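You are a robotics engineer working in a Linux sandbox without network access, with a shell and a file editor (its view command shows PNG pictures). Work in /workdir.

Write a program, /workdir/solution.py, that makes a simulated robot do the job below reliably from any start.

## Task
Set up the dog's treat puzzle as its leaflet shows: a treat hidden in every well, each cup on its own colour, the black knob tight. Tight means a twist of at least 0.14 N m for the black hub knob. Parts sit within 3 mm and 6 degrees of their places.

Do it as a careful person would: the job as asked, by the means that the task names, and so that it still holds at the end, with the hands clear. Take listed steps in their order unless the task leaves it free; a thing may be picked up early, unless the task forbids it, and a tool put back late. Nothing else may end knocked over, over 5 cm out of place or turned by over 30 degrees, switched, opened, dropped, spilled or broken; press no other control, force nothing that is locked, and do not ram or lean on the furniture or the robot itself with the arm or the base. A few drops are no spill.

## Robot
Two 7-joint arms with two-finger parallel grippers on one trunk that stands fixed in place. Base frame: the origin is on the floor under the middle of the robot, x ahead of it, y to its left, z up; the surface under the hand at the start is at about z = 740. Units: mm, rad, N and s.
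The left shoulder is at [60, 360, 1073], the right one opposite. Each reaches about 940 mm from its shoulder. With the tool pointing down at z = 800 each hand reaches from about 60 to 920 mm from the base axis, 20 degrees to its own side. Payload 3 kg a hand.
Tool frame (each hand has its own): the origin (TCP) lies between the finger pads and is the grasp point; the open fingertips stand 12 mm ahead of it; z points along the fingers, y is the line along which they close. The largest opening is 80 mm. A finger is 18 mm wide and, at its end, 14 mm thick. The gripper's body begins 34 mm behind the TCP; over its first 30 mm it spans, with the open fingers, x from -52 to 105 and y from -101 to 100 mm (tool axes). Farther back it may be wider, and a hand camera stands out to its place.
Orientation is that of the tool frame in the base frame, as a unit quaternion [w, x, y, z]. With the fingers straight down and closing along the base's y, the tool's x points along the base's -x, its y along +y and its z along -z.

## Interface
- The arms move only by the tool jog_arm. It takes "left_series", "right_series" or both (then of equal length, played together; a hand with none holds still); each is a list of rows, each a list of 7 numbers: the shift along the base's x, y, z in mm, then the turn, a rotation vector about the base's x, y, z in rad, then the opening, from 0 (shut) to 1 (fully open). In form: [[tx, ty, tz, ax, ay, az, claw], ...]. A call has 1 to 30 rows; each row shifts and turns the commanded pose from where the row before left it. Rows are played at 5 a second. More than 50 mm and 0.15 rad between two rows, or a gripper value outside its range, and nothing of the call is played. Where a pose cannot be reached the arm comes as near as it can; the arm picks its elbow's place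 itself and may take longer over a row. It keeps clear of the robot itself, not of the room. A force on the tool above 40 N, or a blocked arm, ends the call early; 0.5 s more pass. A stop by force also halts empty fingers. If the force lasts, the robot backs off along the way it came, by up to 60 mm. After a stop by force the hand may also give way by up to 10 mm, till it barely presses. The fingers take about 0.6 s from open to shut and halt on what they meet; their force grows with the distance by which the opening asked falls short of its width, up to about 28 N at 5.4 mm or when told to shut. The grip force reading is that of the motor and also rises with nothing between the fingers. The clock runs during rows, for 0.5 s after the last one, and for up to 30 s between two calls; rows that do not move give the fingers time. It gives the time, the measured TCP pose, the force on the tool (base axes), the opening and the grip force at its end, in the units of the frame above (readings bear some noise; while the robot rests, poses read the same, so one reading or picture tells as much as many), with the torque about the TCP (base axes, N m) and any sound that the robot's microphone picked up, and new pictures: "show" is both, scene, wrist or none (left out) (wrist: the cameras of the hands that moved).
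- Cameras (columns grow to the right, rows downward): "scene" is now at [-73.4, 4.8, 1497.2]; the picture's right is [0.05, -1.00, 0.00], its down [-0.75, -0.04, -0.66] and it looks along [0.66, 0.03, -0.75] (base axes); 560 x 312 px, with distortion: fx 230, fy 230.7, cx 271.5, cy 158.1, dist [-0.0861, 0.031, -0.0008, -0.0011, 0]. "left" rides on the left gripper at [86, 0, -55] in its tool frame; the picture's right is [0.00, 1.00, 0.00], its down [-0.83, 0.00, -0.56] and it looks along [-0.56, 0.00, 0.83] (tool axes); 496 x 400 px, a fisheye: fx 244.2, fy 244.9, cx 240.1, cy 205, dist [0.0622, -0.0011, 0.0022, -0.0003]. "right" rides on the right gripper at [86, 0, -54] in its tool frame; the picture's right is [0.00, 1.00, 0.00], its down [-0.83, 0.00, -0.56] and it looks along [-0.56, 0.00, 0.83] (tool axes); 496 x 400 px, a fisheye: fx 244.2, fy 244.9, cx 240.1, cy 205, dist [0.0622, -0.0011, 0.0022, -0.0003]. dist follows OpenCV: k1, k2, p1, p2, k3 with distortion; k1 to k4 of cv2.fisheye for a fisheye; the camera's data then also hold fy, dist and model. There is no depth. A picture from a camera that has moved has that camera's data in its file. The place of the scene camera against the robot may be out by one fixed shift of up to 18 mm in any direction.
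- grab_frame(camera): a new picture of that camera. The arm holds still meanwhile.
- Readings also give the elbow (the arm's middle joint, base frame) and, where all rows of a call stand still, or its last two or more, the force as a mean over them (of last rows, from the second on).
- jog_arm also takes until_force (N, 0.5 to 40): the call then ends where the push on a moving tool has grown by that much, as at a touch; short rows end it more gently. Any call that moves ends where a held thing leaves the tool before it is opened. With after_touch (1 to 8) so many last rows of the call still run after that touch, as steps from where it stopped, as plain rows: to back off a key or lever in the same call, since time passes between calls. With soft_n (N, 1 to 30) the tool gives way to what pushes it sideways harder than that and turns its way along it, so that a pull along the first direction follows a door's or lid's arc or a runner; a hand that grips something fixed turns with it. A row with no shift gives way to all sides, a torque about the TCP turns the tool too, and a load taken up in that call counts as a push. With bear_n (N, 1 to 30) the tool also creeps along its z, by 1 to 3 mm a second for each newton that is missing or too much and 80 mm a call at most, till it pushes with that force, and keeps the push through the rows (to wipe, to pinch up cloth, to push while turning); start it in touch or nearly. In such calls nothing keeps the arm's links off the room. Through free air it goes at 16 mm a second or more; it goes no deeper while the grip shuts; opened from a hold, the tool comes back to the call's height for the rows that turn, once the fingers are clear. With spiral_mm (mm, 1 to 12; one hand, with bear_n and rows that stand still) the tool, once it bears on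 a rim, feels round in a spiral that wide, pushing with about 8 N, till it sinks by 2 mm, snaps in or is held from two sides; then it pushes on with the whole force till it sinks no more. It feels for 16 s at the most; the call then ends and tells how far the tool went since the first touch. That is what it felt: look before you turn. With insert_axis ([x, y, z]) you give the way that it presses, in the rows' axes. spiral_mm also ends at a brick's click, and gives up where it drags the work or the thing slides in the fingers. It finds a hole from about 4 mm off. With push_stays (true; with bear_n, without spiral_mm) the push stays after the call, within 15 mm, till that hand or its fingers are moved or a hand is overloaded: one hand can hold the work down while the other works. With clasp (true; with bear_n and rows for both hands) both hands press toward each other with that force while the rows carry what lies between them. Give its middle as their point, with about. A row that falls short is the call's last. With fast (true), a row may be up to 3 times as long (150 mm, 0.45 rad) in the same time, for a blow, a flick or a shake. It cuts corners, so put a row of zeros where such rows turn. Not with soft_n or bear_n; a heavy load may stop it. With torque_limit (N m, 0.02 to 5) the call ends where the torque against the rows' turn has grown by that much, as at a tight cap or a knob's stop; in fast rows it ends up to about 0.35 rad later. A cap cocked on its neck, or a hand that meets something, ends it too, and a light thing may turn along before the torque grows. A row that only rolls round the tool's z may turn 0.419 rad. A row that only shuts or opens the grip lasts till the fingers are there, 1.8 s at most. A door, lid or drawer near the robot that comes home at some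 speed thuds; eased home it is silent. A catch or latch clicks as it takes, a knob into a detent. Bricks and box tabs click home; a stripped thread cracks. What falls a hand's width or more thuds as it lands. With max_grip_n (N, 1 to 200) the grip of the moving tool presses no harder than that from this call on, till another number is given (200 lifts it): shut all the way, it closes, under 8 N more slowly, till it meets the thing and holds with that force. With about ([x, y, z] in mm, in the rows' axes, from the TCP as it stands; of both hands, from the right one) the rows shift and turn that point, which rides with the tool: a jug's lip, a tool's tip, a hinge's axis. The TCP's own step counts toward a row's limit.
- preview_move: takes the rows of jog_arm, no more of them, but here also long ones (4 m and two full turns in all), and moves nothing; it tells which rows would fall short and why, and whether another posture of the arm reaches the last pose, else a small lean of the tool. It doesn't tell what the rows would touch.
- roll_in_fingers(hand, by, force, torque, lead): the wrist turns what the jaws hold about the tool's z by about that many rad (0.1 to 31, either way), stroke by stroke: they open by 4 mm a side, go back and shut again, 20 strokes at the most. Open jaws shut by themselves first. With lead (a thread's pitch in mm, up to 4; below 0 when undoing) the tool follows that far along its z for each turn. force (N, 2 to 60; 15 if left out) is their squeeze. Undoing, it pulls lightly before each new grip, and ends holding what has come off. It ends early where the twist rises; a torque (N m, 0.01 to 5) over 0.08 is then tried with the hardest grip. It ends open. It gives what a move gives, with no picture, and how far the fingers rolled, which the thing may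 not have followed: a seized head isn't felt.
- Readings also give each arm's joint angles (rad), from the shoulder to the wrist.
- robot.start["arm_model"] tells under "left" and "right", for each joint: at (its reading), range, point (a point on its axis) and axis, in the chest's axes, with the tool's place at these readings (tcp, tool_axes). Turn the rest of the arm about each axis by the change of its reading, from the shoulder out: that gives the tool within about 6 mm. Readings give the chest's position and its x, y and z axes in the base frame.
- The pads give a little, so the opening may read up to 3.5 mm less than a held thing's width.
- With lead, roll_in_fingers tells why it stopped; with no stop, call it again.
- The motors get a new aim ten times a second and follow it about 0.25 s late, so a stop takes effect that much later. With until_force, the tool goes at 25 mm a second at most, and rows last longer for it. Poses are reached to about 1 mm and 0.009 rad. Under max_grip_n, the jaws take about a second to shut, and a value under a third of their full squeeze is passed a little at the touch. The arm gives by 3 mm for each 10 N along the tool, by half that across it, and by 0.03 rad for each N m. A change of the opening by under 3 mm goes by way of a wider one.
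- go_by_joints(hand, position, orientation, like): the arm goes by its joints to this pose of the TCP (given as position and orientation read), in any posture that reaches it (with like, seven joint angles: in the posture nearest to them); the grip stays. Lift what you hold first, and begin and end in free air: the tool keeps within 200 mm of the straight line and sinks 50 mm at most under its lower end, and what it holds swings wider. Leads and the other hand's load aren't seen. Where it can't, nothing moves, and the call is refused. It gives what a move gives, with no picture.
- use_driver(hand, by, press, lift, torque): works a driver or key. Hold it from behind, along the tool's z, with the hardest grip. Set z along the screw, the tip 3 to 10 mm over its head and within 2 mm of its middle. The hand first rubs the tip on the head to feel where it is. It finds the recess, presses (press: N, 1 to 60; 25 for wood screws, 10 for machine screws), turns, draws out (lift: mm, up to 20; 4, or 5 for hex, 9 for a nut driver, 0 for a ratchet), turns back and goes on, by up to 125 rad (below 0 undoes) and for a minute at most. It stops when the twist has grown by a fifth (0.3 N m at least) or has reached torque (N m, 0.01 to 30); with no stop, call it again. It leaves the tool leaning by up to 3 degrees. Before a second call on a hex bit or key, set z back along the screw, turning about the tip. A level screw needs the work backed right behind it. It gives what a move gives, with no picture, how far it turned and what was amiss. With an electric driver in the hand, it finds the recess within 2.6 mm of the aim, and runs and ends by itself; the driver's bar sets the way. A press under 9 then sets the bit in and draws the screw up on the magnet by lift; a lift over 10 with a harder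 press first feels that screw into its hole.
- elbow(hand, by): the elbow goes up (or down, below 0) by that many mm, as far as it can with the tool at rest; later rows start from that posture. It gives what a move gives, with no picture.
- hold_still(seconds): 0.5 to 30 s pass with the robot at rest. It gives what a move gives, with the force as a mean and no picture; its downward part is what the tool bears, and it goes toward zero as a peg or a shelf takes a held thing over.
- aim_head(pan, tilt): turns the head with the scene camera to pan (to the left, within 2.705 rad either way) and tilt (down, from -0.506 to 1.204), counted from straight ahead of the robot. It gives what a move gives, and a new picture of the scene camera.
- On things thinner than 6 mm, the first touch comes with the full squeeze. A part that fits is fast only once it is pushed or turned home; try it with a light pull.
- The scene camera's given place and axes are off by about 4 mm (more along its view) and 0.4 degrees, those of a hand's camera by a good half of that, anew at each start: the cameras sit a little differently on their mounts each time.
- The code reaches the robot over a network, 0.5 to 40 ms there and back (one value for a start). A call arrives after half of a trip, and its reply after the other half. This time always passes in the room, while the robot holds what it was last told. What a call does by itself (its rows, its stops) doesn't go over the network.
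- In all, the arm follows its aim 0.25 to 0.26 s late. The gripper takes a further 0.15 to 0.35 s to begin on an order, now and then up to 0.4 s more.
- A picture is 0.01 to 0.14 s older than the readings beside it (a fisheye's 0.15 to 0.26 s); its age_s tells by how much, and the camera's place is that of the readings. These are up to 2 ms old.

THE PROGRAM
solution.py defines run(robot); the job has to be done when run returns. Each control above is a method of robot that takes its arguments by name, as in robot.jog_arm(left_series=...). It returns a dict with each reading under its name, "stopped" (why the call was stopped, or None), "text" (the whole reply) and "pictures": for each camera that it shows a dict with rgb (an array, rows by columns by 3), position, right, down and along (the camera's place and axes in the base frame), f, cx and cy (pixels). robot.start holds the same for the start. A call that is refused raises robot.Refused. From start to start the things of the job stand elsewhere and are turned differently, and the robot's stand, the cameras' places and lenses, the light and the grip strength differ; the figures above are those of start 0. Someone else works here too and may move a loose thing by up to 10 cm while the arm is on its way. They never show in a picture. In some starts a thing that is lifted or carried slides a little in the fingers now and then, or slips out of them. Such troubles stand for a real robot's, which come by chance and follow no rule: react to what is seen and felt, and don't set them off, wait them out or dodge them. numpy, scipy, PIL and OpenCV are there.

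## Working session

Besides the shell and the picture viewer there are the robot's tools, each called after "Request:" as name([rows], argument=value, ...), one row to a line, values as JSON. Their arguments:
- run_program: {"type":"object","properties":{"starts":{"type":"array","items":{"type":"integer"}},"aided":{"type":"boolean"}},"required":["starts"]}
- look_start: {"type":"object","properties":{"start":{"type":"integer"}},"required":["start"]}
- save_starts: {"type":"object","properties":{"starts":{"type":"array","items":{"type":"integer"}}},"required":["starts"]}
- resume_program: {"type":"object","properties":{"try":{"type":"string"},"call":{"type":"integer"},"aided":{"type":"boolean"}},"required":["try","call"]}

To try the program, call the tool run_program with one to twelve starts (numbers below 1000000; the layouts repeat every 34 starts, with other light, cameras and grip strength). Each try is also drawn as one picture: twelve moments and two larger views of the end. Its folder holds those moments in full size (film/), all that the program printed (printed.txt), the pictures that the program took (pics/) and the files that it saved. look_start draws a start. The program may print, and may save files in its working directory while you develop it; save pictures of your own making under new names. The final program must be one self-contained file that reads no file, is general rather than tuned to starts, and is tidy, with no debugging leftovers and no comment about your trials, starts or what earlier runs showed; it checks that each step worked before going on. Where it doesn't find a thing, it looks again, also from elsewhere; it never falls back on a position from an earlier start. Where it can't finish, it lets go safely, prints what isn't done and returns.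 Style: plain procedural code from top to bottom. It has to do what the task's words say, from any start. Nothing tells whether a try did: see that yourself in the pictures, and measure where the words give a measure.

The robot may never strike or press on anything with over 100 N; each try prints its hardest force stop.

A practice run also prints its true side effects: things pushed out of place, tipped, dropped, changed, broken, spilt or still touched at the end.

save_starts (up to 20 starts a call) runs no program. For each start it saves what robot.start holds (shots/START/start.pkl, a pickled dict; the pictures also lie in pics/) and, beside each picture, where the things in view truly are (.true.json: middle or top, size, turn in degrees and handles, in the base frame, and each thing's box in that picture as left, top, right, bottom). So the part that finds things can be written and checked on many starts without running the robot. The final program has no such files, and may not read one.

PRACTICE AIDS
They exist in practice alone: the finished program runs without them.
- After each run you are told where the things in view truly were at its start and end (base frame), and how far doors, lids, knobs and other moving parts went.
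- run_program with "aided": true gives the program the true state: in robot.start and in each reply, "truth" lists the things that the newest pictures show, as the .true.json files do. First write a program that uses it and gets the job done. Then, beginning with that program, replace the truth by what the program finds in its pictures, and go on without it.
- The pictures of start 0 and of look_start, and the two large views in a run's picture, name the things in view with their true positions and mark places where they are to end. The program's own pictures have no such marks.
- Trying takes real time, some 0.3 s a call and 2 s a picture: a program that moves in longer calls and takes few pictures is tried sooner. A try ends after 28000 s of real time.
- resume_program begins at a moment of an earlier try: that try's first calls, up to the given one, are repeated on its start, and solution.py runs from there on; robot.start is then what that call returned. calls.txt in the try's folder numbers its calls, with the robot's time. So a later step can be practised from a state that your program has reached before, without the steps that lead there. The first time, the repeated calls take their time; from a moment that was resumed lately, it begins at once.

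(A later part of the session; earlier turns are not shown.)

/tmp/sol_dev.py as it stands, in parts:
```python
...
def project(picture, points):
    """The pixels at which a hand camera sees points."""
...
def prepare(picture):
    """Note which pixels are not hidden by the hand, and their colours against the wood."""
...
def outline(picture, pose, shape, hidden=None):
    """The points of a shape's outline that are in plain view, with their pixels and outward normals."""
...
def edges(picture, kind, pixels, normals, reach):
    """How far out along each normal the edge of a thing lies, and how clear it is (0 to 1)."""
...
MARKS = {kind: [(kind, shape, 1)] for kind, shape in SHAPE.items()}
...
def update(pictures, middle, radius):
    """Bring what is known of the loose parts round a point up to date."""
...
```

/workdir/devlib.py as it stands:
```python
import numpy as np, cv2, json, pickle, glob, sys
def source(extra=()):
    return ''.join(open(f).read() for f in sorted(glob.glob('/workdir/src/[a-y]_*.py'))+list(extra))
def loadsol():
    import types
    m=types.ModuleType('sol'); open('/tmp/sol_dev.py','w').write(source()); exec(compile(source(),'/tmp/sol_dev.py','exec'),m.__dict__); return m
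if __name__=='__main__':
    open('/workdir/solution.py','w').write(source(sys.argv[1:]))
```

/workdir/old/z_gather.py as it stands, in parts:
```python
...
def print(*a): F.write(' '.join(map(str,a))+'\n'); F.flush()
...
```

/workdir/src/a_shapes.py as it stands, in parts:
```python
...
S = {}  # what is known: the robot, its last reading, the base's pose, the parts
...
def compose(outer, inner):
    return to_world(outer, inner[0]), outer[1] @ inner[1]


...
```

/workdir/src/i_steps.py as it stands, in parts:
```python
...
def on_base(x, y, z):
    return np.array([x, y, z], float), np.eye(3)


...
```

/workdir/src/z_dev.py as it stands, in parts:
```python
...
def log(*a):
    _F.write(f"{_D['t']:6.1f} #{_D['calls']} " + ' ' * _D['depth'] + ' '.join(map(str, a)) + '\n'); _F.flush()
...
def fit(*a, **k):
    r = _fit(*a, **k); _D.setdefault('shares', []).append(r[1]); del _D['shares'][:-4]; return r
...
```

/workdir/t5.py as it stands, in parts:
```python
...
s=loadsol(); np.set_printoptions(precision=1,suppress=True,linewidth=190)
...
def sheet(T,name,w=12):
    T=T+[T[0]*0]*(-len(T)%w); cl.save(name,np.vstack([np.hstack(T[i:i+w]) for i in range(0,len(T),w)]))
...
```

```bash
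cd /workdir; cut -c1-330 runs/012_start0/log.txt | head -150
```

```text
  22.5 #19 fit_mount -> [655.7 101.6 774.8] yaw -0.09 mount [ 1.3 -1.4  1.6] [-0.1 -0.3  0.1] [79 78 80 79 80 80]
  63.6 #53 fit_mount -> [655.  101.9 775.2] yaw 0.22 mount [1.2 0.5 1.4] [-0.2  0.2 -0.1] [81 80 76 79 80 82]
  90.2 #70  > jog_arm {'until_force': 2} [-35.6  42.8  13.2] F [-0.2, -0.2, 0.2] T [-0.02, 0.01, 0.0] w 0.0 | STOP TOUCH 
  91.0 #71 touch_deck -> 776.4
  91.0 #71 fit_mount -> [655.6 101.5 776.4] yaw -0.01 mount [ 1.2 -0.4  0.2] [-0.  -0.2  0. ] [79 76 77 78 80 80 81 82]
  91.0 #71 fit_mount -> [654.9 102.  776.4] yaw 0.03 mount [1.5 1.  0.3] [-0.2  0.1  0. ] [81 79 74 78 81 81 80 80]
  91.0 #71 update -> 
        green([ 225.5 -309.3  -18. ] l0 y0.0) s2.06 err[ 0.4 -0.3  1.4] t0 y-149.0
        yellow([  65.5 -280.2   -9. ] l0 y0.0) s2.00 err[ 0.4 -0.2  1.4] t0 y-90.0
        knob([-238.9 -126.8  -26.5] l0 y0.0) s1.97 err[-0.   0.2  0.9] t0 y2.0
        treat([-250.3   12.1  -27. ] l0 y0.0) s1.97 err[0.6 0.1 1.4] t0 y-31.0
        cover([-270.3  152.7  -20. ] l0 y70.5) s1.95 err[ 0.7 -0.3  1.4] t0 y160.0
        cover([-69.6 294.8 -11. ] l0 y-0.3) s1.94 err[ 0.4 -0.2  1.4] t0 y-90.0
        treat([-176.5   -8.   -18. ] l0 y0.0) s1.93 err[0.4 0.  1.4] t0 y144.0
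        treat([-177.6   82.2  -18. ] l0 y0.0) s1.91 err[0.3 0.2 1.4] t0 y-15.0
        red([ 153.4 -381.8  -13.1] l14 y0.7) s1.90 err[0.3 0.2 1.3] t15 y22.0
        wheel([ 54.1 250.2 -16. ] l0 y-0.0) s1.89 err[-1.   0.2  1.4] t0 y-90.0
        treat([-180.   216.1  -18. ] l0 y0.0) s1.88 err[-0.   0.1  1.4] t0 y-25.0
        treat([-150.6 -190.2  -18. ] l0 y0.0) s1.88 err[ 0.3 -0.2  1.4] t0 y-47.0
        treat([-286.2  -83.8  -27. ] l0 y0.0) s1.84 err[-0.2  0.2  1.4] t0 y26.0
        peg([-155.7 -285.6   -4. ] l0 y0.0) s1.69 err[ 1.2 -0.6  1.4] t0 y-158.0
        treat([-205.4  -53.5  -25.5] l0 y0.0) s1.63 err[ 3.5  0.5 -0.1] t90 y-89.0
        peg([-169.8 -241.5   -4. ] l0 y0.0) s1.62 err[ 1.1 -0.5  1.4] t0 y2.0
  91.0 #71 bring treat ([50. 95. -8.] l0 y0.0)
 125.8 #77  inspect -> left treat([-177.9   82.3  -18. ] l0 y0.0) s2.04 err[0.  0.3 1.4] t0 y-15.0
 125.8 #77  make_plan -> left ([-177.9   82.3   -6. ] l0 y-75.0) o40 None
 133.6 #80   still_there -> [ 0.1  0.1 -0.3] err[0.1 0.3 1.1] t0 y-15.0 [99 99 98]
 140.2 #85  pick -> True w19.5 [treat ([-0.3  0.  11.9] l0 y-75.0)]
 143.5 #87  check_hold -> True ([-1.1  0.1 13.7] l0 y-75.0) pitch-0.4 err[-0.1 -0.4  0.6] t0 y2.0 [71] [83] [84] [10]
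 143.5 #87  follow_base -> True [655.2 101.7 776.4] y-0.00 [78] 
 148.4 #90  lower -> -0.8 ([50.3 94.7 12.5] l0 y15.0) xy[-0.8  0.8]
 148.4 #90 bring -> left
 156.0 #98  follow_base -> True [655.1 102.  776.4] y0.07 [78 84] 
 156.0 #98 seen_at -> treat [-0.6  1.1 -1.2] ([49.4 96.1 -9.2] l0 y-0.0) [77 78] true-goal err[ 1.  -0.9  1.4] t0 y2.0
 156.0 #98 bring treat ([ 50. -95.  -8.] l0 y0.0)
 163.0 #104  inspect -> left treat([-151.1 -189.7  -18. ] l0 y0.0) s2.03 err[-0.2  0.3  1.4] t0 y-47.0
 163.0 #104  make_plan -> left ([-151.1 -189.7   -6. ] l0 y-90.0) o40 None
 170.1 #107   still_there -> [ 0.2  0.  -0.1] err[-0.   0.3  1.3] t0 y-47.0 [99 98 98]
 177.5 #113  pick -> True w19.5 [treat ([ 0.3  0.  11.3] l0 y-90.0)]
 180.7 #115  check_hold -> True ([ 0.   0.  11.2] l0 y-90.0) pitch-0.1 err[0.  0.8 2.1] t0 y-32.0 [94] [95] [96] [2]
 180.7 #115  follow_base -> True [655.2 101.9 776.4] y-0.18 [73] 
 188.9 #122  lower -> -1.1 ([ 50.  -95.2  15. ] l0 y14.8) xy[-0.7 -0.1]
 188.9 #122 bring -> left
 196.8 #130  follow_base -> True [654.9 102.  776.4] y0.08 [85 82] 
 196.8 #130 seen_at -> treat [-1.5 -0.8 -0.5] ([ 48.5 -95.8  -8.5] l0 y-0.0) [64 64] true-goal err[1.1 1.  1.4] t0 y-32.0
 196.8 #130 bring treat ([ 0. 29. -8.] l0 y0.0)
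 203.5 #136  inspect -> left treat([-177.    -7.7  -18. ] l0 y0.0) s2.03 err[-0.1  0.3  1.4] t0 y144.0
 203.5 #136  make_plan -> left ([-177.    -7.7   -6. ] l0 y-75.0) o40 None
 209.8 #139   still_there -> [ 0.1 -0.  -0.4] err[-0.   0.3  1. ] t0 y144.0 [98 98 98]
 218.1 #146  pick -> True w19.5 [treat ([ 0.3  0.  12. ] l0 y-75.0)]
 221.3 #148  check_hold -> True ([ 0.2  0.  12.1] l0 y-75.0) pitch-0.2 err[0.2 0.8 1.7] t0 y159.0 [93] [95] [95] [4]
 221.3 #148  follow_base -> True [655.  102.  776.4] y-0.00 [77] 
 229.6 #153  lower -> -1.1 ([ 0.1 29.   1.5] l0 y15.0) xy[-0.5 -0. ]
 229.6 #153 bring -> left
 236.0 #161  follow_base -> True [655.1 101.9 776.4] y0.07 [76 78] 
 236.0 #161 seen_at -> treat [-0.7 -0.2 -0.1] ([-0.7 28.8 -8.1] l1 y-0.0) [84 93] true-goal err[ 1.1 -0.1  1.4] t0 y159.0
 236.0 #161 bring treat ([  0. -29.  -8.] l0 y0.0)
 243.4 #167  inspect -> left treat([-250.8   12.2  -27. ] l0 y0.0) s1.96 err[0.2 0.2 1.4] t0 y-31.0
 243.4 #167  make_plan -> left ([-250.8   12.2  -15. ] l0 y-75.0) o40 None
 247.8 #170   still_there -> [ 0.   0.  -0.3] err[0.2 0.2 1.1] t0 y-31.0 [90 99 88]
 255.7 #176  pick -> True w19.4 [treat ([-0.3  0.  11.9] l0 y-75.0)]
 259.4 #178  check_hold -> True ([-0.6  0.1 11.8] l0 y-75.0) pitch-0.1 err[0.  0.8 1.1] t1 y-31.0 [92] [94] [94] [2]
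 259.4 #178  follow_base -> True [655.  102.  776.4] y0.01 [74] 
 266.0 #181  lower -> -1.0 ([  0.  -29.    1.5] l0 y0.0) xy[0.3 0.6]
 266.0 #181 bring -> left
 273.6 #189  follow_base -> True [655.2 102.2 776.4] y-0.03 [72 75] 
 273.6 #189 seen_at -> treat [-0.5  0.1  0.1] ([ -0.5 -28.9  -7.9] l1 y-0.0) [76 67] true-goal err[0.2 0.2 1.4] t0 y-31.0
 273.6 #189 bring treat ([75.  0. -8.] l0 y0.0)
 281.6 #195  inspect -> left treat([-180.2  216.1  -18. ] l0 y0.0) s2.05 err[-0.3  0.1  1.4] t0 y-25.0
 281.6 #195  make_plan -> left ([-180.2  216.1   -6. ] l0 y-45.0) o40 None
 286.7 #198   still_there -> [ 0.1  0.2 -0.3] err[-0.1  0.3  1.1] t0 y-25.0 [97 97 97]
 294.3 #204  pick -> True w19.4 [treat ([-0.1 -0.  11.9] l0 y-45.0)]
 298.3 #206  check_hold -> True ([-0.5  0.1 11.7] l0 y-45.0) pitch-0.1 err[0.3 0.4 1. ] t0 y-40.0 [90] [94] [92] [9]
 298.3 #206  follow_base -> True [655.  102.  776.4] y0.04 [76] 
 304.5 #210  lower -> -1.0 ([75.1  0.   8.5] l0 y-15.0) xy[0.7 0.3]
 304.5 #210 bring -> left
 311.2 #218  follow_base -> True [655.1 101.9 776.4] y0.04 [75 78] 
 311.2 #218 seen_at -> treat [ 1.3  0.3 -0.9] ([76.3  0.3 -8.9] l0 y0.0) [55 62] true-goal err[-0.9 -0.   1.4] t0 y-40.0
 311.2 #218 bring treat ([-69.6 -34.   -8. ] l0 y0.0)
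 319.4 #224  inspect -> left treat([-286.7  -83.2  -27. ] l0 y0.0) s1.97 err[-0.7  0.8  1.4] t0 y26.0
 319.4 #224  make_plan -> left ([-286.7  -83.2  -15. ] l0 y-90.0) o40 None
 326.1 #227   still_there -> [ 0.2 -0.  -0.1] err[-0.6  0.7  1.3] t0 y26.0 [91 99 80]
 331.6 #231  pick -> True w19.9 [treat ([ 0.   0.  12.3] l0 y-90.0)]
 334.9 #233  check_hold -> True ([-1.3  0.1 12.4] l1 y-90.0) pitch-0.7 err[-0.   0.   1.9] t0 y41.0 [67] [81] [82] [6]
 334.9 #233  follow_base -> True [655.6 102.  776.4] y0.08 [70] 
 344.0 #240  lower -> -1.5 ([-68.9 -34.1   8.5] l0 y15.1) xy[ 0.5 -0.2]
 344.0 #240 bring -> left
 350.7 #248  follow_base -> True [655.6 102.1 776.4] y0.14 [70 68] 
 350.7 #248 seen_at -> treat [ 0.8 -0.6 -1.5] ([-68.8 -34.6  -9.5] l0 y-0.0) [70 72] true-goal err[0.1 1.  1.4] t0 y41.0
 350.7 #248 bring treat ([-69.6  34.   -8. ] l0 y0.0)
 350.7 #248  make_plan -> left ([-214.8  -53.7  -18.7] l30 y0.2) o40 [([-240.    -0.1  -27. ] l0 y0.0) [-30 -15.0 0 15.0 30]]
 365.6 #254  inspect -> left treat([-208.3  -53.9  -23.7] l87 y-179.7) s1.87 err[0.6 0.1 1.7] t90 y-89.0
 365.6 #254  make_plan -> left ([-214.   -53.9  -18.3] l27 y0.3) o40 [([-240.    -0.1  -27. ] l0 y0.0) [-30 -15.0 0 15.0 30]]
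 382.1 #257   still_there -> [-1.3  0.3 -1. ] err[-0.7  0.4  0.7] t90 y-89.0 [75 88 84]
 388.5 #262  pick -> True w20.2 [treat ([-2.2  0.   7.3] l60 y180.0)]
 388.5 #262  put_aside left ([-240.    -0.1  -27. ] l0 y0.0) [-30 -15.0 0 15.0 30]
 393.9 #264   check_hold -> True ([-2.7 -0.1  6.7] l60 y180.0) pitch59.8 err[ 0.3 -0.6  1.1] t18 y97.0 [97] [98] [99] [97]
 400.7 #267    > jog_arm {'until_force': 2} [-239.5   -2.1  -18.3] F [-0.7, -0.2, -0.3] T [0.0, 0.04, 0.0] w 20.2 | STOP TOUCH 
 400.7 #267   lower -> -0.3 ([-240.    -0.1  -24.7] l15 y90.0) xy[0.5 0.8]
 401.7 #268   > jog_arm {'until_force': 2} [-239.5   -2.2  -18.3] F [0.1, -0.8, 0.7] T [-0.01, 0.0, -0.02] w 20.2 | STOP TOUCH 
 411.9 #276  inspect -> left treat([-239.5   -0.2  -27. ] l0 y0.0) s2.03 err[-0.6  0.9  1.4] t0 y96.0
 411.9 #276  make_plan -> left ([-239.5   -0.2  -15. ] l0 y-75.0) o40 None
 417.0 #279   still_there -> [ 0.1 -0.   0. ] err[-0.5  0.8  1.4] t0 y96.0 [98 98 86]
 424.3 #285  pick -> True w19.5 [treat ([ 0.1  0.  12.6] l0 y-75.0)]
 427.6 #287  check_hold -> True ([-0.2  0.  12.5] l0 y-75.0) pitch-0.1 err[0.2 0.3 1.3] t0 y96.0 [95] [97] [97] [7]
 427.6 #287  follow_base -> True [655.5 102.2 776.4] y0.02 [85] 
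 433.0 #290  lower -> -1.4 ([-69.   34.1   8.5] l0 y0.0) xy[0.4 0.3]
 433.0 #290 bring -> left
 439.2 #298  follow_base -> True [655.3 102.1 776.4] y-0.03 [77 69] 
 439.2 #298 seen_at -> treat [ 0.6  0.4 -0.6] ([-69.   34.4  -8.6] l0 y-0.0) [61 75] true-goal err[-0.3  0.1  1.4] t0 y96.0
 439.2 #298 bring cover ([-50.  95.  15.] l0 y0.0)
 445.7 #304  inspect -> left cover([-70.  295.2 -11. ] l0 y-0.1) s1.70 err[-0.1  0.2  1.4] t0 y-90.0
 445.7 #304  make_plan -> left ([-70.  295.2  -0. ] l0 y-0.1) o36 None
 451.7 #307   still_there -> [-0.1  0.  -0.6] err[-0.2  0.2  0.8] t0 y-90.0 [80 59 91]
 458.6 #312  pick -> True w17.4 [cover ([ 0.7  0.  11.1] l0 y0.0)]
 461.7 #314  check_hold -> True ([ 0.3  0.6 11. ] l0 y-0.0) pitch-0.0 err[-0.1  0.5  1.3] t0 y-90.0 [63] [66] [64] [22]
 461.7 #314  follow_base -> True [655.7 102.2 776.4] y-0.20 [71] 
 466.8 #316   > jog_arm {'until_force': 4} [-48.   94.2  26.8] F [0.5, -1.0, 0.2] T [0.0, 0.01, -0.03] w 17.4 | STOP TOUCH 
 466.8 #316  lower -> 0.9 ([-48.9  95.4  15. ] l0 y-0.2) xy[ 0.5 -0.6]
 466.8 #316 bring -> left
 482.7 #325 > jog_arm {'until_force': 2} [29.8 95.3 27.5] F [0.8, -1.0, 0.0] T [0.07, 0.03, 0.01] w 0.0 | STOP TOUCH 
 487.6 #332  follow_base -> True [655.2 102.  776.4] y0.02 [77 73] 
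 487.6 #332 seen_at -> cover [0.2 0.4 0.8] ([50.2 95.4 15.8] l1 y-0.3) [41 97] true-goal err[-0.8 -0.   0.4] t0 y-90.0
 487.6 #332 bring cover ([-50. -95.  15.] l0 y0.0)
 494.6 #338  inspect -> left cover([-270.6  153.7  -20. ] l0 y70.2) s2.01 err[0.3 0.7 1.4] t0 y160.0
 494.6 #338  make_plan -> left ([-270.6  153.7   -9. ] l0 y-109.8) o36 None
 501.9 #341   still_there -> [-0.1 -0.3  0. ] err[0.2 0.4 1.4] t0 y160.0 [88 82 47]
 508.7 #346  pick -> True w17.6 [cover ([-0.  0. 11.] l0 y180.0)]
 514.0 #348  check_hold -> True ([-0.1  0.  11.1] l0 y179.9) pitch0.2 err[-0.3  0.3  1.1] t1 y-90.0 [60] [60] [61] [18]
 514.0 #348  follow_base -> True [654.9 102.1 776.4] y0.49 [68] 
 519.6 #351   > jog_arm {'until_force': 4} [-49.5 -95.1  27.2] F [-0.3, -0.3, 0.4] T [0.03, -0.02, 0.0] w 17.6 | STOP TOUCH 
 519.6 #351  lower -> 1.1 ([-49.2 -95.3  15. ] l0 y-179.5) xy[-0.2  0.3]
 519.6 #351 bring -> left
 534.3 #358 > jog_arm {'until_force': 2} [ 29.8 -93.8  28. ] F [-1.2, -0.3, 0.2] T [-0.02, 0.01, 0.03] w 0.2 | STOP TOUCH 
 539.3 #365  follow_base -> True [655.2 101.7 776.4] y-0.02 [73 72] 
 539.3 #365 seen_at -> cover [ 0.5  0.9 -0.8] ([ 50.5 -94.1  14.2] l1 y-0.8) [40 98] true-goal err[-0.8 -0.4  0.4] t0 y-90.0
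 539.3 #365 bring peg ([12. 95.  8.] l0 y0.0)
 547.7 #371  inspect -> left peg([-170.5 -240.8   -4. ] l0 y0.0) s1.51 err[0.4 0.2 1.4] t0 y2.0
 547.7 #371  make_plan -> left ([-170.5 -240.8   12.5] l0 y-90.0) o41 None
 554.0 #374   still_there -> [-0.3 -0.1  0.6] err[0.1 0.2 2. ] t0 y2.0 [59 74 64]
 564.0 #382  pick -> True w21.8 [peg ([-0.6 -0.  16.4] l0 y-90.0)]
 568.9 #383   > jog_arm {} [14.2 94.3 84. ] F [-0.4, -0.5, -1.2] T [0.01, -0.02, 0.02] w 0.3 | STOP stopped in row 19 (left hand): the held thing left the tool; the commanded pose is now the measured one
 568.9 #383  look_for_lost left peg
 572.7 #389   update -> 
        green([ 225.5 -309.3  -18. ] l0 y0.0) s2.06 err[ 0.4 -0.3  1.4] t0 y-149.0
        yellow([  65.5 -280.2   -9. ] l0 y0.0) s2.00 err[ 0.4 -0.2  1.4] t0 y-90.0
        red([ 153.4 -381.8  -13.1] l14 y0.7) s1.90 err[0.3 0.2 1.3] t14 y22.0
        knob([-239.9 -125.7  -26.5] l0 y0.0) s1.81 err[-1.   1.3  0.9] t0 y2.0
        peg([-156.4 -284.8   -4. ] l0 y0.0) s1.23 err[0.5 0.2 1.4] t0 y-158.0
        wheel([ 54.4 249.3 -16. ] l0 y179.5) s1.91 err[-0.7 -0.7  1.4] t0 y-90.0
```

View /workdir/runs/012_start0/film.png

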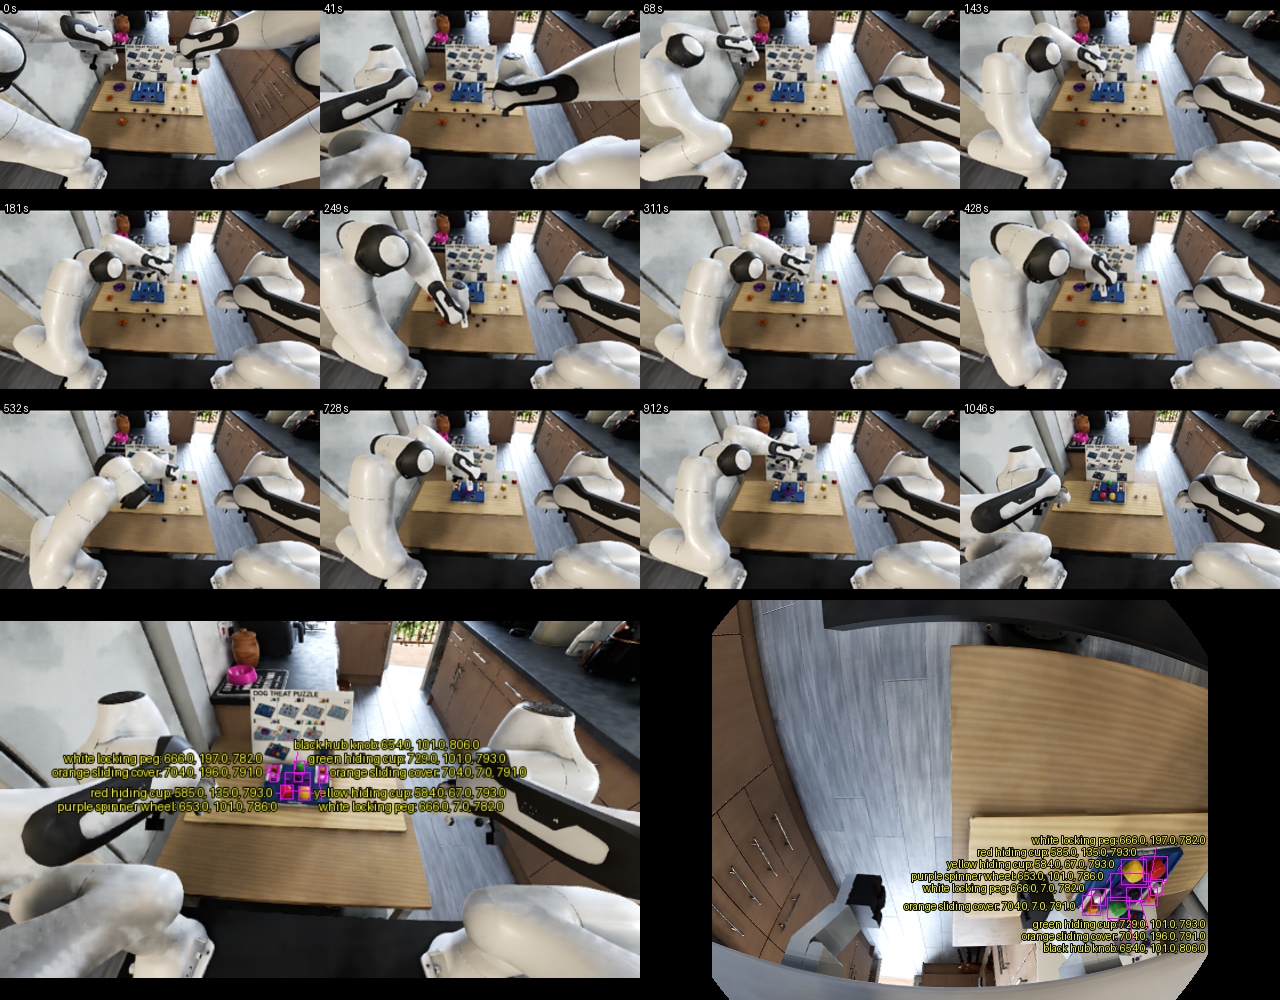

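```bash
cd /workdir; cut -c1-520 runs/012_start0/log.txt | tail -n +151 | grep -v "^        " | grep -v "still_there\|make_plan\|follow_base\|bring ->"; echo; grep -A40 "bring cover" runs/012_start17/log.txt | cut -c1-300 | sed -n 12,40p; grep -h "touch_deck\|real" runs/012*/log.txt;  grep -h "roll_in\|seen_at -> [wk]" runs/012_start20/log.txt | cut -c1-500
```

```text
 572.7 #389  look_for_lost -> None
 582.0 #395  inspect -> left peg([  8.6 101.7  19.8] l63 y94.6) s1.85 err[-0.5  0.7  1.2] t62 y76.0
 594.8 #402  pick -> True w22.0 [peg ([-4.7  0.  18.8] l0 y-15.0)]
 599.8 #404  check_hold -> True ([-5.3  0.7 19. ] l5 y-15.0) pitch4.8 err[-0.8  0.2  1.6] t2 y6.0 [38] [55] [55] [13]
 608.7 #409   > jog_arm {'until_force': 4} [ 8.4 94.7 27.5] F [0.1, 0.8, -0.8] T [0.0, -0.04, -0.02] w 22.0 | STOP TOUCH 
 608.7 #409  lower -> 0.1 ([12.2 95.   8. ] l0 y15.0) xy[-0.2  0.2]
 615.5 #417 seen_at -> peg [-0.   0.6  3.9] ([12.  95.6 11.9] l0 y-0.0) [40 36] true-goal err[0.3 0.  2.4] t0 y6.0
 615.5 #417 bring peg ([ 12. -95.   8.] l0 y0.0)
 623.5 #423  inspect -> left peg([-156.6 -284.5   -4. ] l0 y0.0) s1.73 err[0.3 0.5 1.4] t0 y-158.0
 639.0 #431  pick -> True w21.9 [peg ([ 0.6  0.  16.8] l0 y-90.0)]
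 642.6 #433  check_hold -> True ([ 0.1  0.2 16.4] l0 y-90.0) pitch0.2 err[ 0.5 -0.2  2.7] t0 y-98.0 [44] [46] [37] [35]
 653.4 #440  lower -> 0.7 ([ 12.5 -95.1   8. ] l0 y59.9) xy[-0.9  0.9]
 660.0 #448 seen_at -> peg None None [19 30] true-goal err[-0.  -0.   2.4] t0 y-98.0
 660.0 #448 bring wheel ([ 0.  0. 11.] l0 y0.0)
 667.4 #454  inspect -> left wheel([ 55.  250.1 -16. ] l0 y0.1) s1.85 err[-0.1  0.1  1.4] t0 y-90.0
 682.5 #462  pick -> True w25.3 [wheel ([0.4 0.  9.7] l0 y-60.0)]
 686.0 #464  check_hold -> True ([ 0.5  0.3 10. ] l0 y-60.2) pitch-0.3 err[-0.2 -0.   1.1] t0 y-90.0 [82] [82] [82] [83]
 690.8 #466   > jog_arm {'until_force': 4} [ 1.2 -0.5 39.6] F [0.7, 0.8, -0.6] T [-0.01, 0.02, -0.02] w 25.2 | STOP TOUCH 
 690.8 #466  lower -> 18.6 ([-0.   0.2 11. ] l0 y-0.0) xy[ 1.2 -0.1]
 698.3 #467  > jog_arm {'bear_n': 5, 'spiral_mm': 4, 'insert_axis': [0, 0, -1]} [-0.6 -0.9 20.4] F [-0.5, -0.6, 0.8] T [-0.03, 0.03, 0.0] w 24.5 | STOP the left tool went since the first touch: [-1.4, -0.4, -0.3] / stopped in row 3 (left hand): it sank and bears again, or is held from two sides; the commanded pose is now the measured one
 704.7 #475 seen_at -> wheel [-0.8 -0.5  0.7] ([-0.8 -0.5 11.7] l1 y5.9) [87 74] true-goal err[1.2 1.  1.4] t0 y-84.0
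 704.7 #475 bring knob ([ 0.  0. 38.] l0 y0.0)
 710.9 #481  inspect -> left knob([-239.4 -126.3  -26.5] l0 y0.0) s1.97 err[-0.5  0.7  0.9] t0 y2.0
 723.0 #491  pick -> True w29.4 [knob ([-0.3  0.   7.6] l0 y-90.0)]
 726.5 #493  check_hold -> True ([-0.4  0.1  7.6] l0 y-90.0) pitch-0.3 err[0.4 0.2 1.3] t0 y17.0 [68] [78] [77] [9]
 732.8 #498   > jog_arm {'until_force': 4} [-0.7  0.4 45.4] F [0.2, 0.1, 0.7] T [0.0, -0.01, -0.05] w 29.4 | STOP TOUCH 
 732.8 #498  lower -> -0.2 ([ 0.  -0.2 38. ] l0 y15.1) xy[-0.5  0.1]
 800.7 #499 > roll_in_fingers {'hand': 'left', 'by': 31, 'force': 20, 'torque': 0.2, 'lead': 1.2} [-1.3 -0.3 43.1] F [-0.1, 0.7, 0.3] T [-0.01, 0.0, 0.01] w 45.8 | None fingers rolled: 18.675 / strokes: 7
 865.4 #500 > roll_in_fingers {'hand': 'left', 'by': 31, 'force': 20, 'torque': 0.2, 'lead': 1.2} [-1.5  0.1 41.1] F [-0.2, 0.3, 0.4] T [-0.01, 0.05, -0.06] w 45.8 | None fingers rolled: 15.708 / strokes: 6
 900.3 #501 > roll_in_fingers {'hand': 'left', 'by': 31, 'force': 20, 'torque': 0.2, 'lead': 1.2} [-1.2 -0.4 41. ] F [-0.4, -0.1, -0.3] T [0.03, 0.04, 0.01] w 43.2 | STOP fingers rolled: 3.229 / strokes: 4 / stopped: the twist at the wrist rose to the torque asked for
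 905.5 #508 seen_at -> knob [0.2 0.2 1.7] ([ 0.2  0.2 31.2] l0 y-0.0) [65 82] true-goal err[-0.3  0.6 -0.1] t0 y18.0
 910.2 #514 seen_at -> wheel [-0.3 -0.5  1.6] ([-0.3 -0.5 12.6] l1 y6.4) [94 93] true-goal err[0.3 0.7 1.4] t0 y-84.0
 910.2 #514 bring green ([75.  0. 18.] l0 y0.0)
 927.9 #521  inspect -> right green([ 225.5 -309.4  -18. ] l0 y0.0) s2.09 err[ 0.4 -0.4  1.4] t0 y-149.0
 945.5 #533  pick -> True w41.0 [green ([ 1.1  0.  10.3] l15 y30.0)]
 950.3 #535  check_hold -> True ([ 1.4 -0.  11. ] l15 y30.0) pitch-15.2 err[0.1 0.2 1.1] t1 y-150.0 [77] [79] [78] [21]
 958.7 #541  lower -> 0.0 ([74.2 -1.2 18. ] l0 y-0.1) xy[-0.1 -0.6]
 966.0 #549 seen_at -> green [-0.5 -0.5  0.5] ([74.5 -0.5 18.5] l1 y-0.0) [88 86] true-goal err[0.5 0.2 1.4] t0 y-150.0
 966.0 #549 bring yellow ([-69.6 -34.   18. ] l0 y0.0)
 973.0 #555  inspect -> right yellow([  65.4 -280.2   -9. ] l0 y0.0) s1.86 err[ 0.3 -0.2  1.4] t0 y-90.0
 987.2 #565  pick -> True w40.6 [yellow ([-0.3  0.  11.2] l0 y60.0)]
 990.8 #567  check_hold -> True ([-0.6 -0.5 14.7] l2 y60.0) pitch-1.6 err[0.3 0.7 0.8] t0 y-91.0 [39] [87] [85] [86]
 996.4 #570  lower -> -0.3 ([-70.4 -35.   18. ] l0 y-0.0) xy[0.3 0.3]
1002.6 #578 seen_at -> yellow [ 0.  -0.   0.1] ([-69.6 -34.   18.1] l0 y-0.0) [99 98] true-goal err[0.5 0.2 1.4] t0 y-91.0
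1002.6 #578 bring red ([-69.6  34.   18. ] l0 y0.0)
1010.1 #584  inspect -> right red([ 154.5 -381.9  -13.2] l14 y-0.9) s1.82 err[1.4 0.1 1.2] t14 y22.0
1022.1 #592  pick -> True w41.0 [red ([ 0.9 -0.  11. ] l7 y15.0)]
1026.9 #594  check_hold -> True ([ 1.4 -0.4 11.4] l8 y15.0) pitch-7.7 err[0.1 0.8 0.5] t1 y127.0 [71] [68] [66] [67]
1033.3 #598  lower -> -0.8 ([-70.3  33.5  18. ] l0 y105.5) xy[ 0.3 -0.1]
1040.1 #606 seen_at -> red [ 0.6 -0.3 -0. ] ([-69.   33.7  18. ] l1 y0.0) [65 50] true-goal err[-0.1  0.   1.4] t0 y128.0
1046.1 #607 real 1542.533546924591 cpu 165.409274273

 447.3 #318 > jog_arm {'until_force': 2} [30.3 95.5 26.9] F [-0.8, -0.1, -1.2] T [0.02, 0.0, -0.03] w 0.0 | STOP TOUCH 
 452.2 #325  follow_base -> True [655.1   1.8 776.6] y-0.01 [79 76] 
 452.2 #325 seen_at -> cover [0.4 0.1 0.6] ([50.4 95.1 15.6] l0 y-0.0) [69 98] true-goal err[-0.9 -0.2  0.6] t0 y-90.0
 452.2 #325 bring cover ([-50. -95.  15.] l0 y0.0)
 459.4 #331  inspect -> left cover([-314.6   62.9  -20. ] l0 y0.8) s1.87 err[-0.2 -0.1  1.6] t0 y-90.0
 459.4 #331  make_plan -> left ([-314.6   62.9   -9. ] l0 y-179.2) o36 None
 466.6 #334   still_there -> MOVED [91 66 37]
 466.6 #334  pick -> False w35.9 None
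 474.9 #343  inspect -> left cover([-314.8   63.   -20. ] l0 y0.6) s1.77 err[-0.4 -0.   1.6] t0 y-90.0
 474.9 #343  make_plan -> left ([-314.8   63.    -9. ] l0 y-179.4) o36 None
 478.5 #346   still_there -> MOVED [87 53 26]
 478.5 #346  pick -> False w36.2 None
 486.9 #355  inspect -> left cover([-314.9   63.5  -20. ] l0 y0.8) s1.78 err[-0.4  0.5  1.6] t0 y-90.0
 486.9 #355  make_plan -> left ([-314.9   63.5   -9. ] l0 y-179.2) o36 None
 490.7 #358   still_there -> MOVED [83 51 36]
 490.7 #358  pick -> False w36.1 None
 498.7 #367  inspect -> left cover([-314.8   62.8  -20. ] l0 y0.6) s1.71 err[-0.3 -0.2  1.6] t0 y-90.0
 498.7 #367  make_plan -> left ([-314.8   62.8   -9. ] l0 y-179.4) o36 None
 502.4 #370   still_there -> MOVED [83 46 38]
 502.4 #370  pick -> False w35.8 None
 511.4 #379  inspect -> left cover([-314.8   62.8  -20. ] l0 y0.4) s1.70 err[-0.3 -0.2  1.6] t0 y-90.0
 511.4 #379  make_plan -> left ([-314.8   62.8   -9. ] l0 y-179.6) o36 None
 515.1 #382   still_there -> MOVED [77 52 30]
 515.1 #382  pick -> False w35.9 None
 522.9 #391  inspect -> left cover([-314.9   63.1  -20. ] l0 y0.6) s1.81 err[-0.5  0.1  1.6] t0 y-90.0
 522.9 #391  make_plan -> left ([-314.9   63.1   -9. ] l0 y-179.4) o36 None
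 526.2 #394   still_there -> MOVED [86 57 33]
 526.2 #394  pick -> False w35.8 None
 534.5 #403  inspect -> left cover([-314.8   62.8  -20. ] l0 y0.5) s1.77 err[-0.4 -0.2  1.6] t0 y-90.0
  91.0 #71 touch_deck -> 776.4
1046.1 #607 real 1542.533546924591 cpu 165.409274273
  87.3 #71 touch_deck -> 776.6
 597.9 #466 real 974.6972553730011 cpu 128.338460715
  89.8 #71 touch_deck -> 776.3
 908.2 #556 real 1391.9799292087555 cpu 114.451454957
 594.2 #432 seen_at -> wheel [0.4 0.2 0.6] ([ 0.4  0.2 11.6] l1 y-0.9) [82 69] true-goal err[-0.2  0.1  1.3] t0 y-91.0
 688.5 #454 > roll_in_fingers {'hand': 'right', 'by': 31, 'force': 20, 'torque': 0.2, 'lead': 1.2} [-1.  -0.4 42.4] F [0.0, 0.2, -0.2] T [-0.01, 0.0, 0.01] w 42.6 | None fingers rolled: 18.5 / strokes: 7
 751.2 #455 > roll_in_fingers {'hand': 'right', 'by': 31, 'force': 20, 'torque': 0.2, 'lead': 1.2} [-0.9 -0.5 39.4] F [-0.3, -0.3, 0.1] T [0.01, 0.0, 0.0] w 42.6 | None fingers rolled: 15.708 / strokes: 6
 785.8 #456 > roll_in_fingers {'hand': 'right', 'by': 31, 'force': 20, 'torque': 0.2, 'lead': 1.2} [-1.1  0.2 38.9] F [-0.8, 0.2, -0.2] T [0.01, -0.01, 0.0] w 42.6 | STOP fingers rolled: 3.211 / strokes: 4 / stopped: the twist at the wrist rose to the torque asked for
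 790.6 #463 seen_at -> knob [ 0.1 -0.   1.2] ([ 0.1 -0.  30.7] l0 y0.0) [66 62] true-goal err[ 0.2 -1.2 -0.2] t0 y10.0
 795.1 #469 seen_at -> wheel [1.6 0.8 1. ] ([ 1.6  0.8 12. ] l1 y-0.7) [89 86] true-goal err[-1.3 -1.2  1.3] t0 y-91.0
```

```bash
cd /workdir; cat > rl.py <<'E'
from t5 import *
from PIL import Image
def load(run):
    L={}
    for p in pickle.load(open(f'runs/{run}/log.pkl','rb')):
        p['file']=f"runs/{run}/pics/{p['call']:03d}_{p['hand']}.png"; L[p['call']]=p
    return L
def pic(p):
    q=dict(p); q['rgb']=np.array(Image.open(p['file']).convert('RGB')); s.S.update(base=p['base'],bench=p['bench'],wood=dict(p['wood']),parts=[dict(x) for x in p['parts']],held={p['hand']:p['held']})
    return s.prepare(q)
def before(L,call,n): return [pic(L[c]) for c in sorted(c for c in L if c<=call)[-n:]]
def show(p,marks,pose,size=300,z=2):
    c=s.project(p,pose[0]); A=np.array([[z,0,size/2-c[0]*z],[0,z,size/2-c[1]*z]],float)
    im=cv2.warpAffine(p['rgb'],A,(size,size),flags=cv2.INTER_CUBIC)
    for k,sh,sg in marks:
        _,px,nn=s.outline(p,pose,sh,p.get('hidden'))
        if not len(px): continue
        o,w=s.edges(p,k,px,nn*sg,2)
        for q,a,b in zip(px,o,w): cv2.circle(im,tuple(int(v) for v in (q*z+A[:,2]).round()),1,(0,255,0) if b>.6 and abs(a)<1.2 else (255,0,255) if b>.6 else (0,200,255),-1)
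    return im
E
cat > t14.py <<'E'
from rl import *
T=[]
L=load('012_start17'); P=before(L,334,3); part=[p for p in s.S['parts'] if p['kind']=='cover' and not p['set']][0]
pose,q,_=s.fit(P,s.MARKS['cover'],part['pose'],[2,2,.5,1e-4,1e-4,.03],(4,3,2)); print(q); T+=[show(p,s.MARKS['cover'],pose,390,3) for p in P]
L=load('012_start0')
for call,k,at in ((448,'peg',(12,-95,5.6)),(417,'peg',(12,95,5.6)),(332,'cover',(50,95,14.6))):
    P=before(L,call,2); pose=s.compose(s.S['base'],s.on_base(*at)); T+=[show(p,s.MARKS[k],pose,390,3) for p in P]
for call in (433,314,348):
    P=before(L,call,1); k,h=P[0]['held']; T+=[show(P[0],s.MARKS[k],s.compose(P[0]['tool'],h),390,2)]
sheet(T,'view/a.png',4)
E
python3 t14.py
```

```text
Traceback (most recent call last):
  File "/workdir/t14.py", line 3, in <module>
    L=load('012_start17'); P=before(L,334,3); part=[p for p in s.S['parts'] if p['kind']=='cover' and not p['set']][0]
                             ~~~~~~^^^^^^^^^
  File "/workdir/rl.py", line 11, in before
    def before(L,call,n): return [pic(L[c]) for c in sorted(c for c in L if c<=call)[-n:]]
                                  ~~~^^^^^^
  File "/workdir/rl.py", line 9, in pic
    q=dict(p); q['rgb']=np.array(Image.open(p['file']).convert('RGB')); s.S.update(base=p['base'],bench=p['bench'],wood=dict(p['wood']),parts=[dict(x) for x in p['parts']],held={p['hand']:p['held']})
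                                 ~~~~~~~~~~^^^^^^^^^^^
FileNotFoundError: [Errno 2] No such file or directory: 'runs/012_start17/pics/328_left.png'
```

View /workdir/view/a.png

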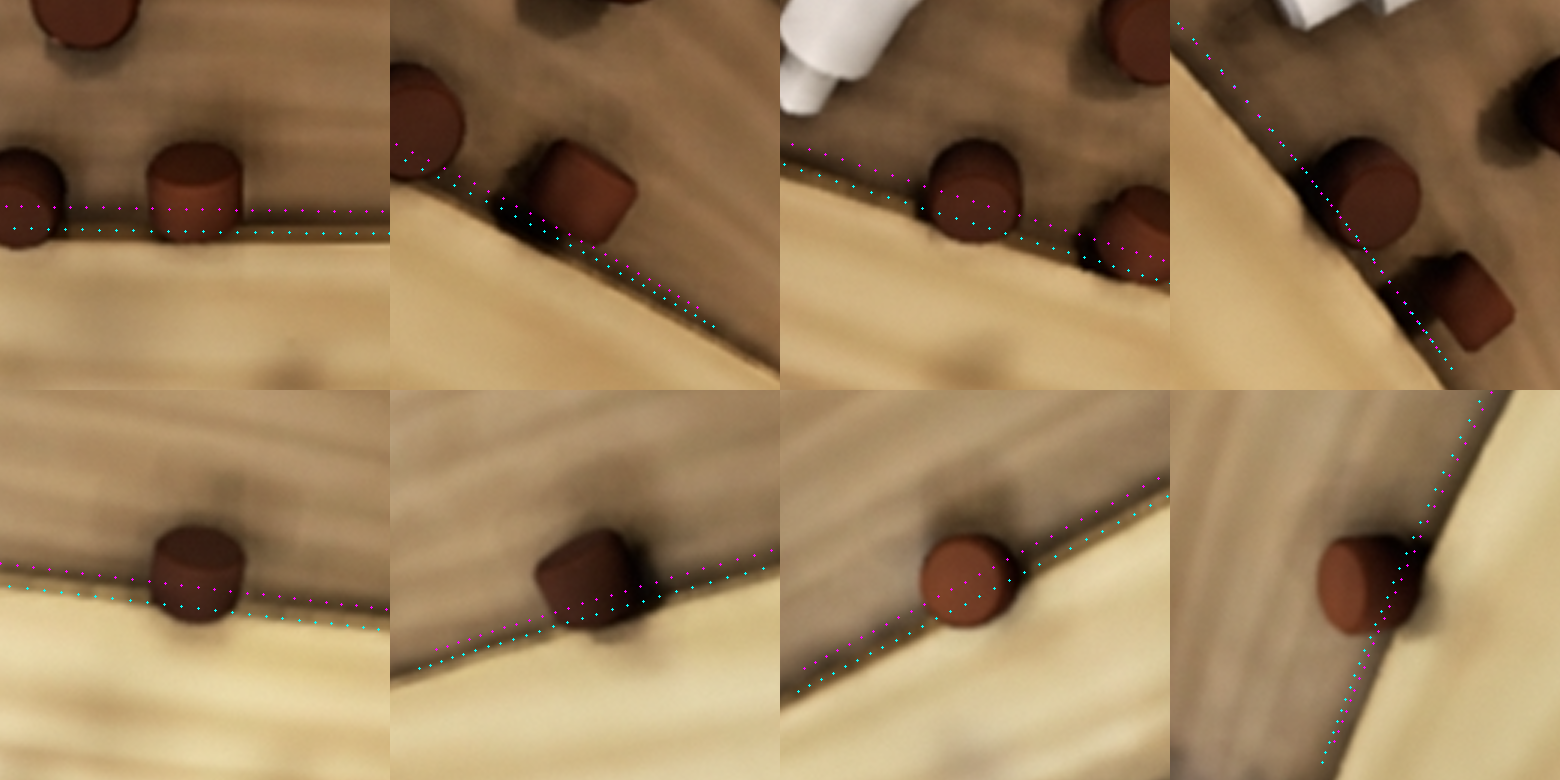

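```bash
cd /workdir; for r in 012_start0 012_start17; do ls runs/$r/pics | grep png | wc -l; ls runs/$r/pics | grep png | tr '\n' ' ' | sed 's/.png//g; s/_left/l/g; s/_right/r/g'; echo; done; python3 -c "
import pickle
print([p['call'] for p in pickle.load(open('runs/012_start17/log.pkl','rb'))])"; ls -la runs/012_start0
```

```text
132
000l 000r 000_scene 005r 008r 012r 015r 019r 022r 026r 029r 033r 036r 039r 045l 048l 052l 055l 059l 062l 066l 069l 073l 076l 079l 087l 090l 094l 103l 112l 115l 119l 122l 126l 135l 148l 151l 155l 158l 161l 171l 182l 186l 189l 192l 195l 204l 213l 216l 220l 223l 226l 235l 244l 248l 251l 254l 257l 264l 277l 280l 283l 287l 290l 298l 308l 311l 314l 323l 331l 334l 337l 340l 344l 351l 367l 370l 373l 376l 380l 387l 402l 405l 408l 411l 414l 427l 430l 433l 436l 439l 446l 456l 459l 462l 466l 469l 476l 489l 492l 495l 498l 501l 508l 517l 520l 523l 526l 529l 538l 553l 556l 559l 562l 567r 570r 573r 584r 596r 599r 602r 605r 608r 617r 625r 628r 631r 634r 638r 645r 654r 657r 
120
000l 000r 000_scene 005r 008r 012r 015r 019r 022r 026r 029r 033r 036r 039r 045l 048l 052l 055l 059l 062l 066l 069l 073l 076l 079l 087l 090l 094l 104l 114l 117l 122r 125r 129r 139r 148r 151r 155r 158r 161r 171r 185r 188r 191r 194r 198r 206r 219r 223r 226r 229r 232r 243r 252r 255r 258r 261r 265r 273r 284r 287r 290r 294r 298r 306r 316r 319r 323l 326l 330l 339l 358l 361l 365l 368l 371l 374l 377l 380l 383l 386l 390l 393l 396l 399l 402l 405l 408l 411l 414l 418l 421l 424l 427l 430l 433l 436l 439l 442l 446l 449l 452l 455l 458l 461l 464l 467l 470l 473l 477l 480l 483l 486l 489l 492l 495l 498l 501l 504l 508l 
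[4, 7, 10, 13, 16, 19, 22, 25, 28, 31, 34, 38, 41, 44, 47, 50, 53, 56, 59, 62, 65, 68, 74, 77, 80, 88, 97, 100, 104, 107, 110, 119, 127, 130, 133, 136, 139, 148, 160, 163, 166, 169, 172, 180, 192, 195, 198, 201, 204, 214, 222, 225, 228, 231, 234, 242, 252, 255, 258, 262, 265, 273, 282, 285, 289, 292, 295, 304, 322, 325, 328, 331, 334, 337, 340, 343, 346, 349, 352, 355, 358, 361, 364, 367, 370, 373, 376, 379, 382, 385, 388, 391, 394, 397, 400, 403, 406, 409, 412, 415, 418, 421, 424, 427, 430, 433, 436, 439, 442, 445, 448, 451, 454, 457, 460, 463, 466]
total 2296
drwxr-xr-x  4 agent agent    4096 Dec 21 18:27 .
drwxr-xr-x 25 agent agent    4096 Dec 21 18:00 ..
-rw-r--r--  1 agent agent   12958 Jan  1  1970 calls.txt
drwxr-xr-x  2 agent agent    4096 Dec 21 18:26 film
-rw-r--r--  1 agent agent 1677482 Jan  1  1970 film.png
-rw-r--r--  1 agent agent  533264 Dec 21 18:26 log.pkl
-rw-r--r--  1 agent agent   19810 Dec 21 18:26 log.txt
drwxr-xr-x  2 agent agent   12288 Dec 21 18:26 pics
-rw-r--r--  1 agent agent       0 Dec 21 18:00 printed.txt
-rw-r--r--  1 agent agent   68871 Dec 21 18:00 solution.py
```

```bash
cd /workdir; python3 - <<'E'
r=open('rl.py').read()
r=r.replace("""    for p in pickle.load(open(f'runs/{run}/log.pkl','rb')):
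        p['file']=f"runs/{run}/pics/{p['call']:03d}_{p['hand']}.png"; L[p['call']]=p""","""    F=sorted((f for f in glob.glob(f'runs/{run}/pics/*.png') if '/000_' not in f and 'scene' not in f),key=lambda f:int(f.split('/')[-1].split('_')[0]))
    for p,f in zip(pickle.load(open(f'runs/{run}/log.pkl','rb')),F):
        p['file']=f; L[p['call']]=p""")
open('rl.py','w').write(r)
E
grep -n roll runs/012_start0/calls.txt; python3 t14.py
```

```text
499:499 800.7 s roll_in_fingers
500:500 865.4 s roll_in_fingers
501:501 900.3 s roll_in_fingers
[0.9 0.7 0.4]
```

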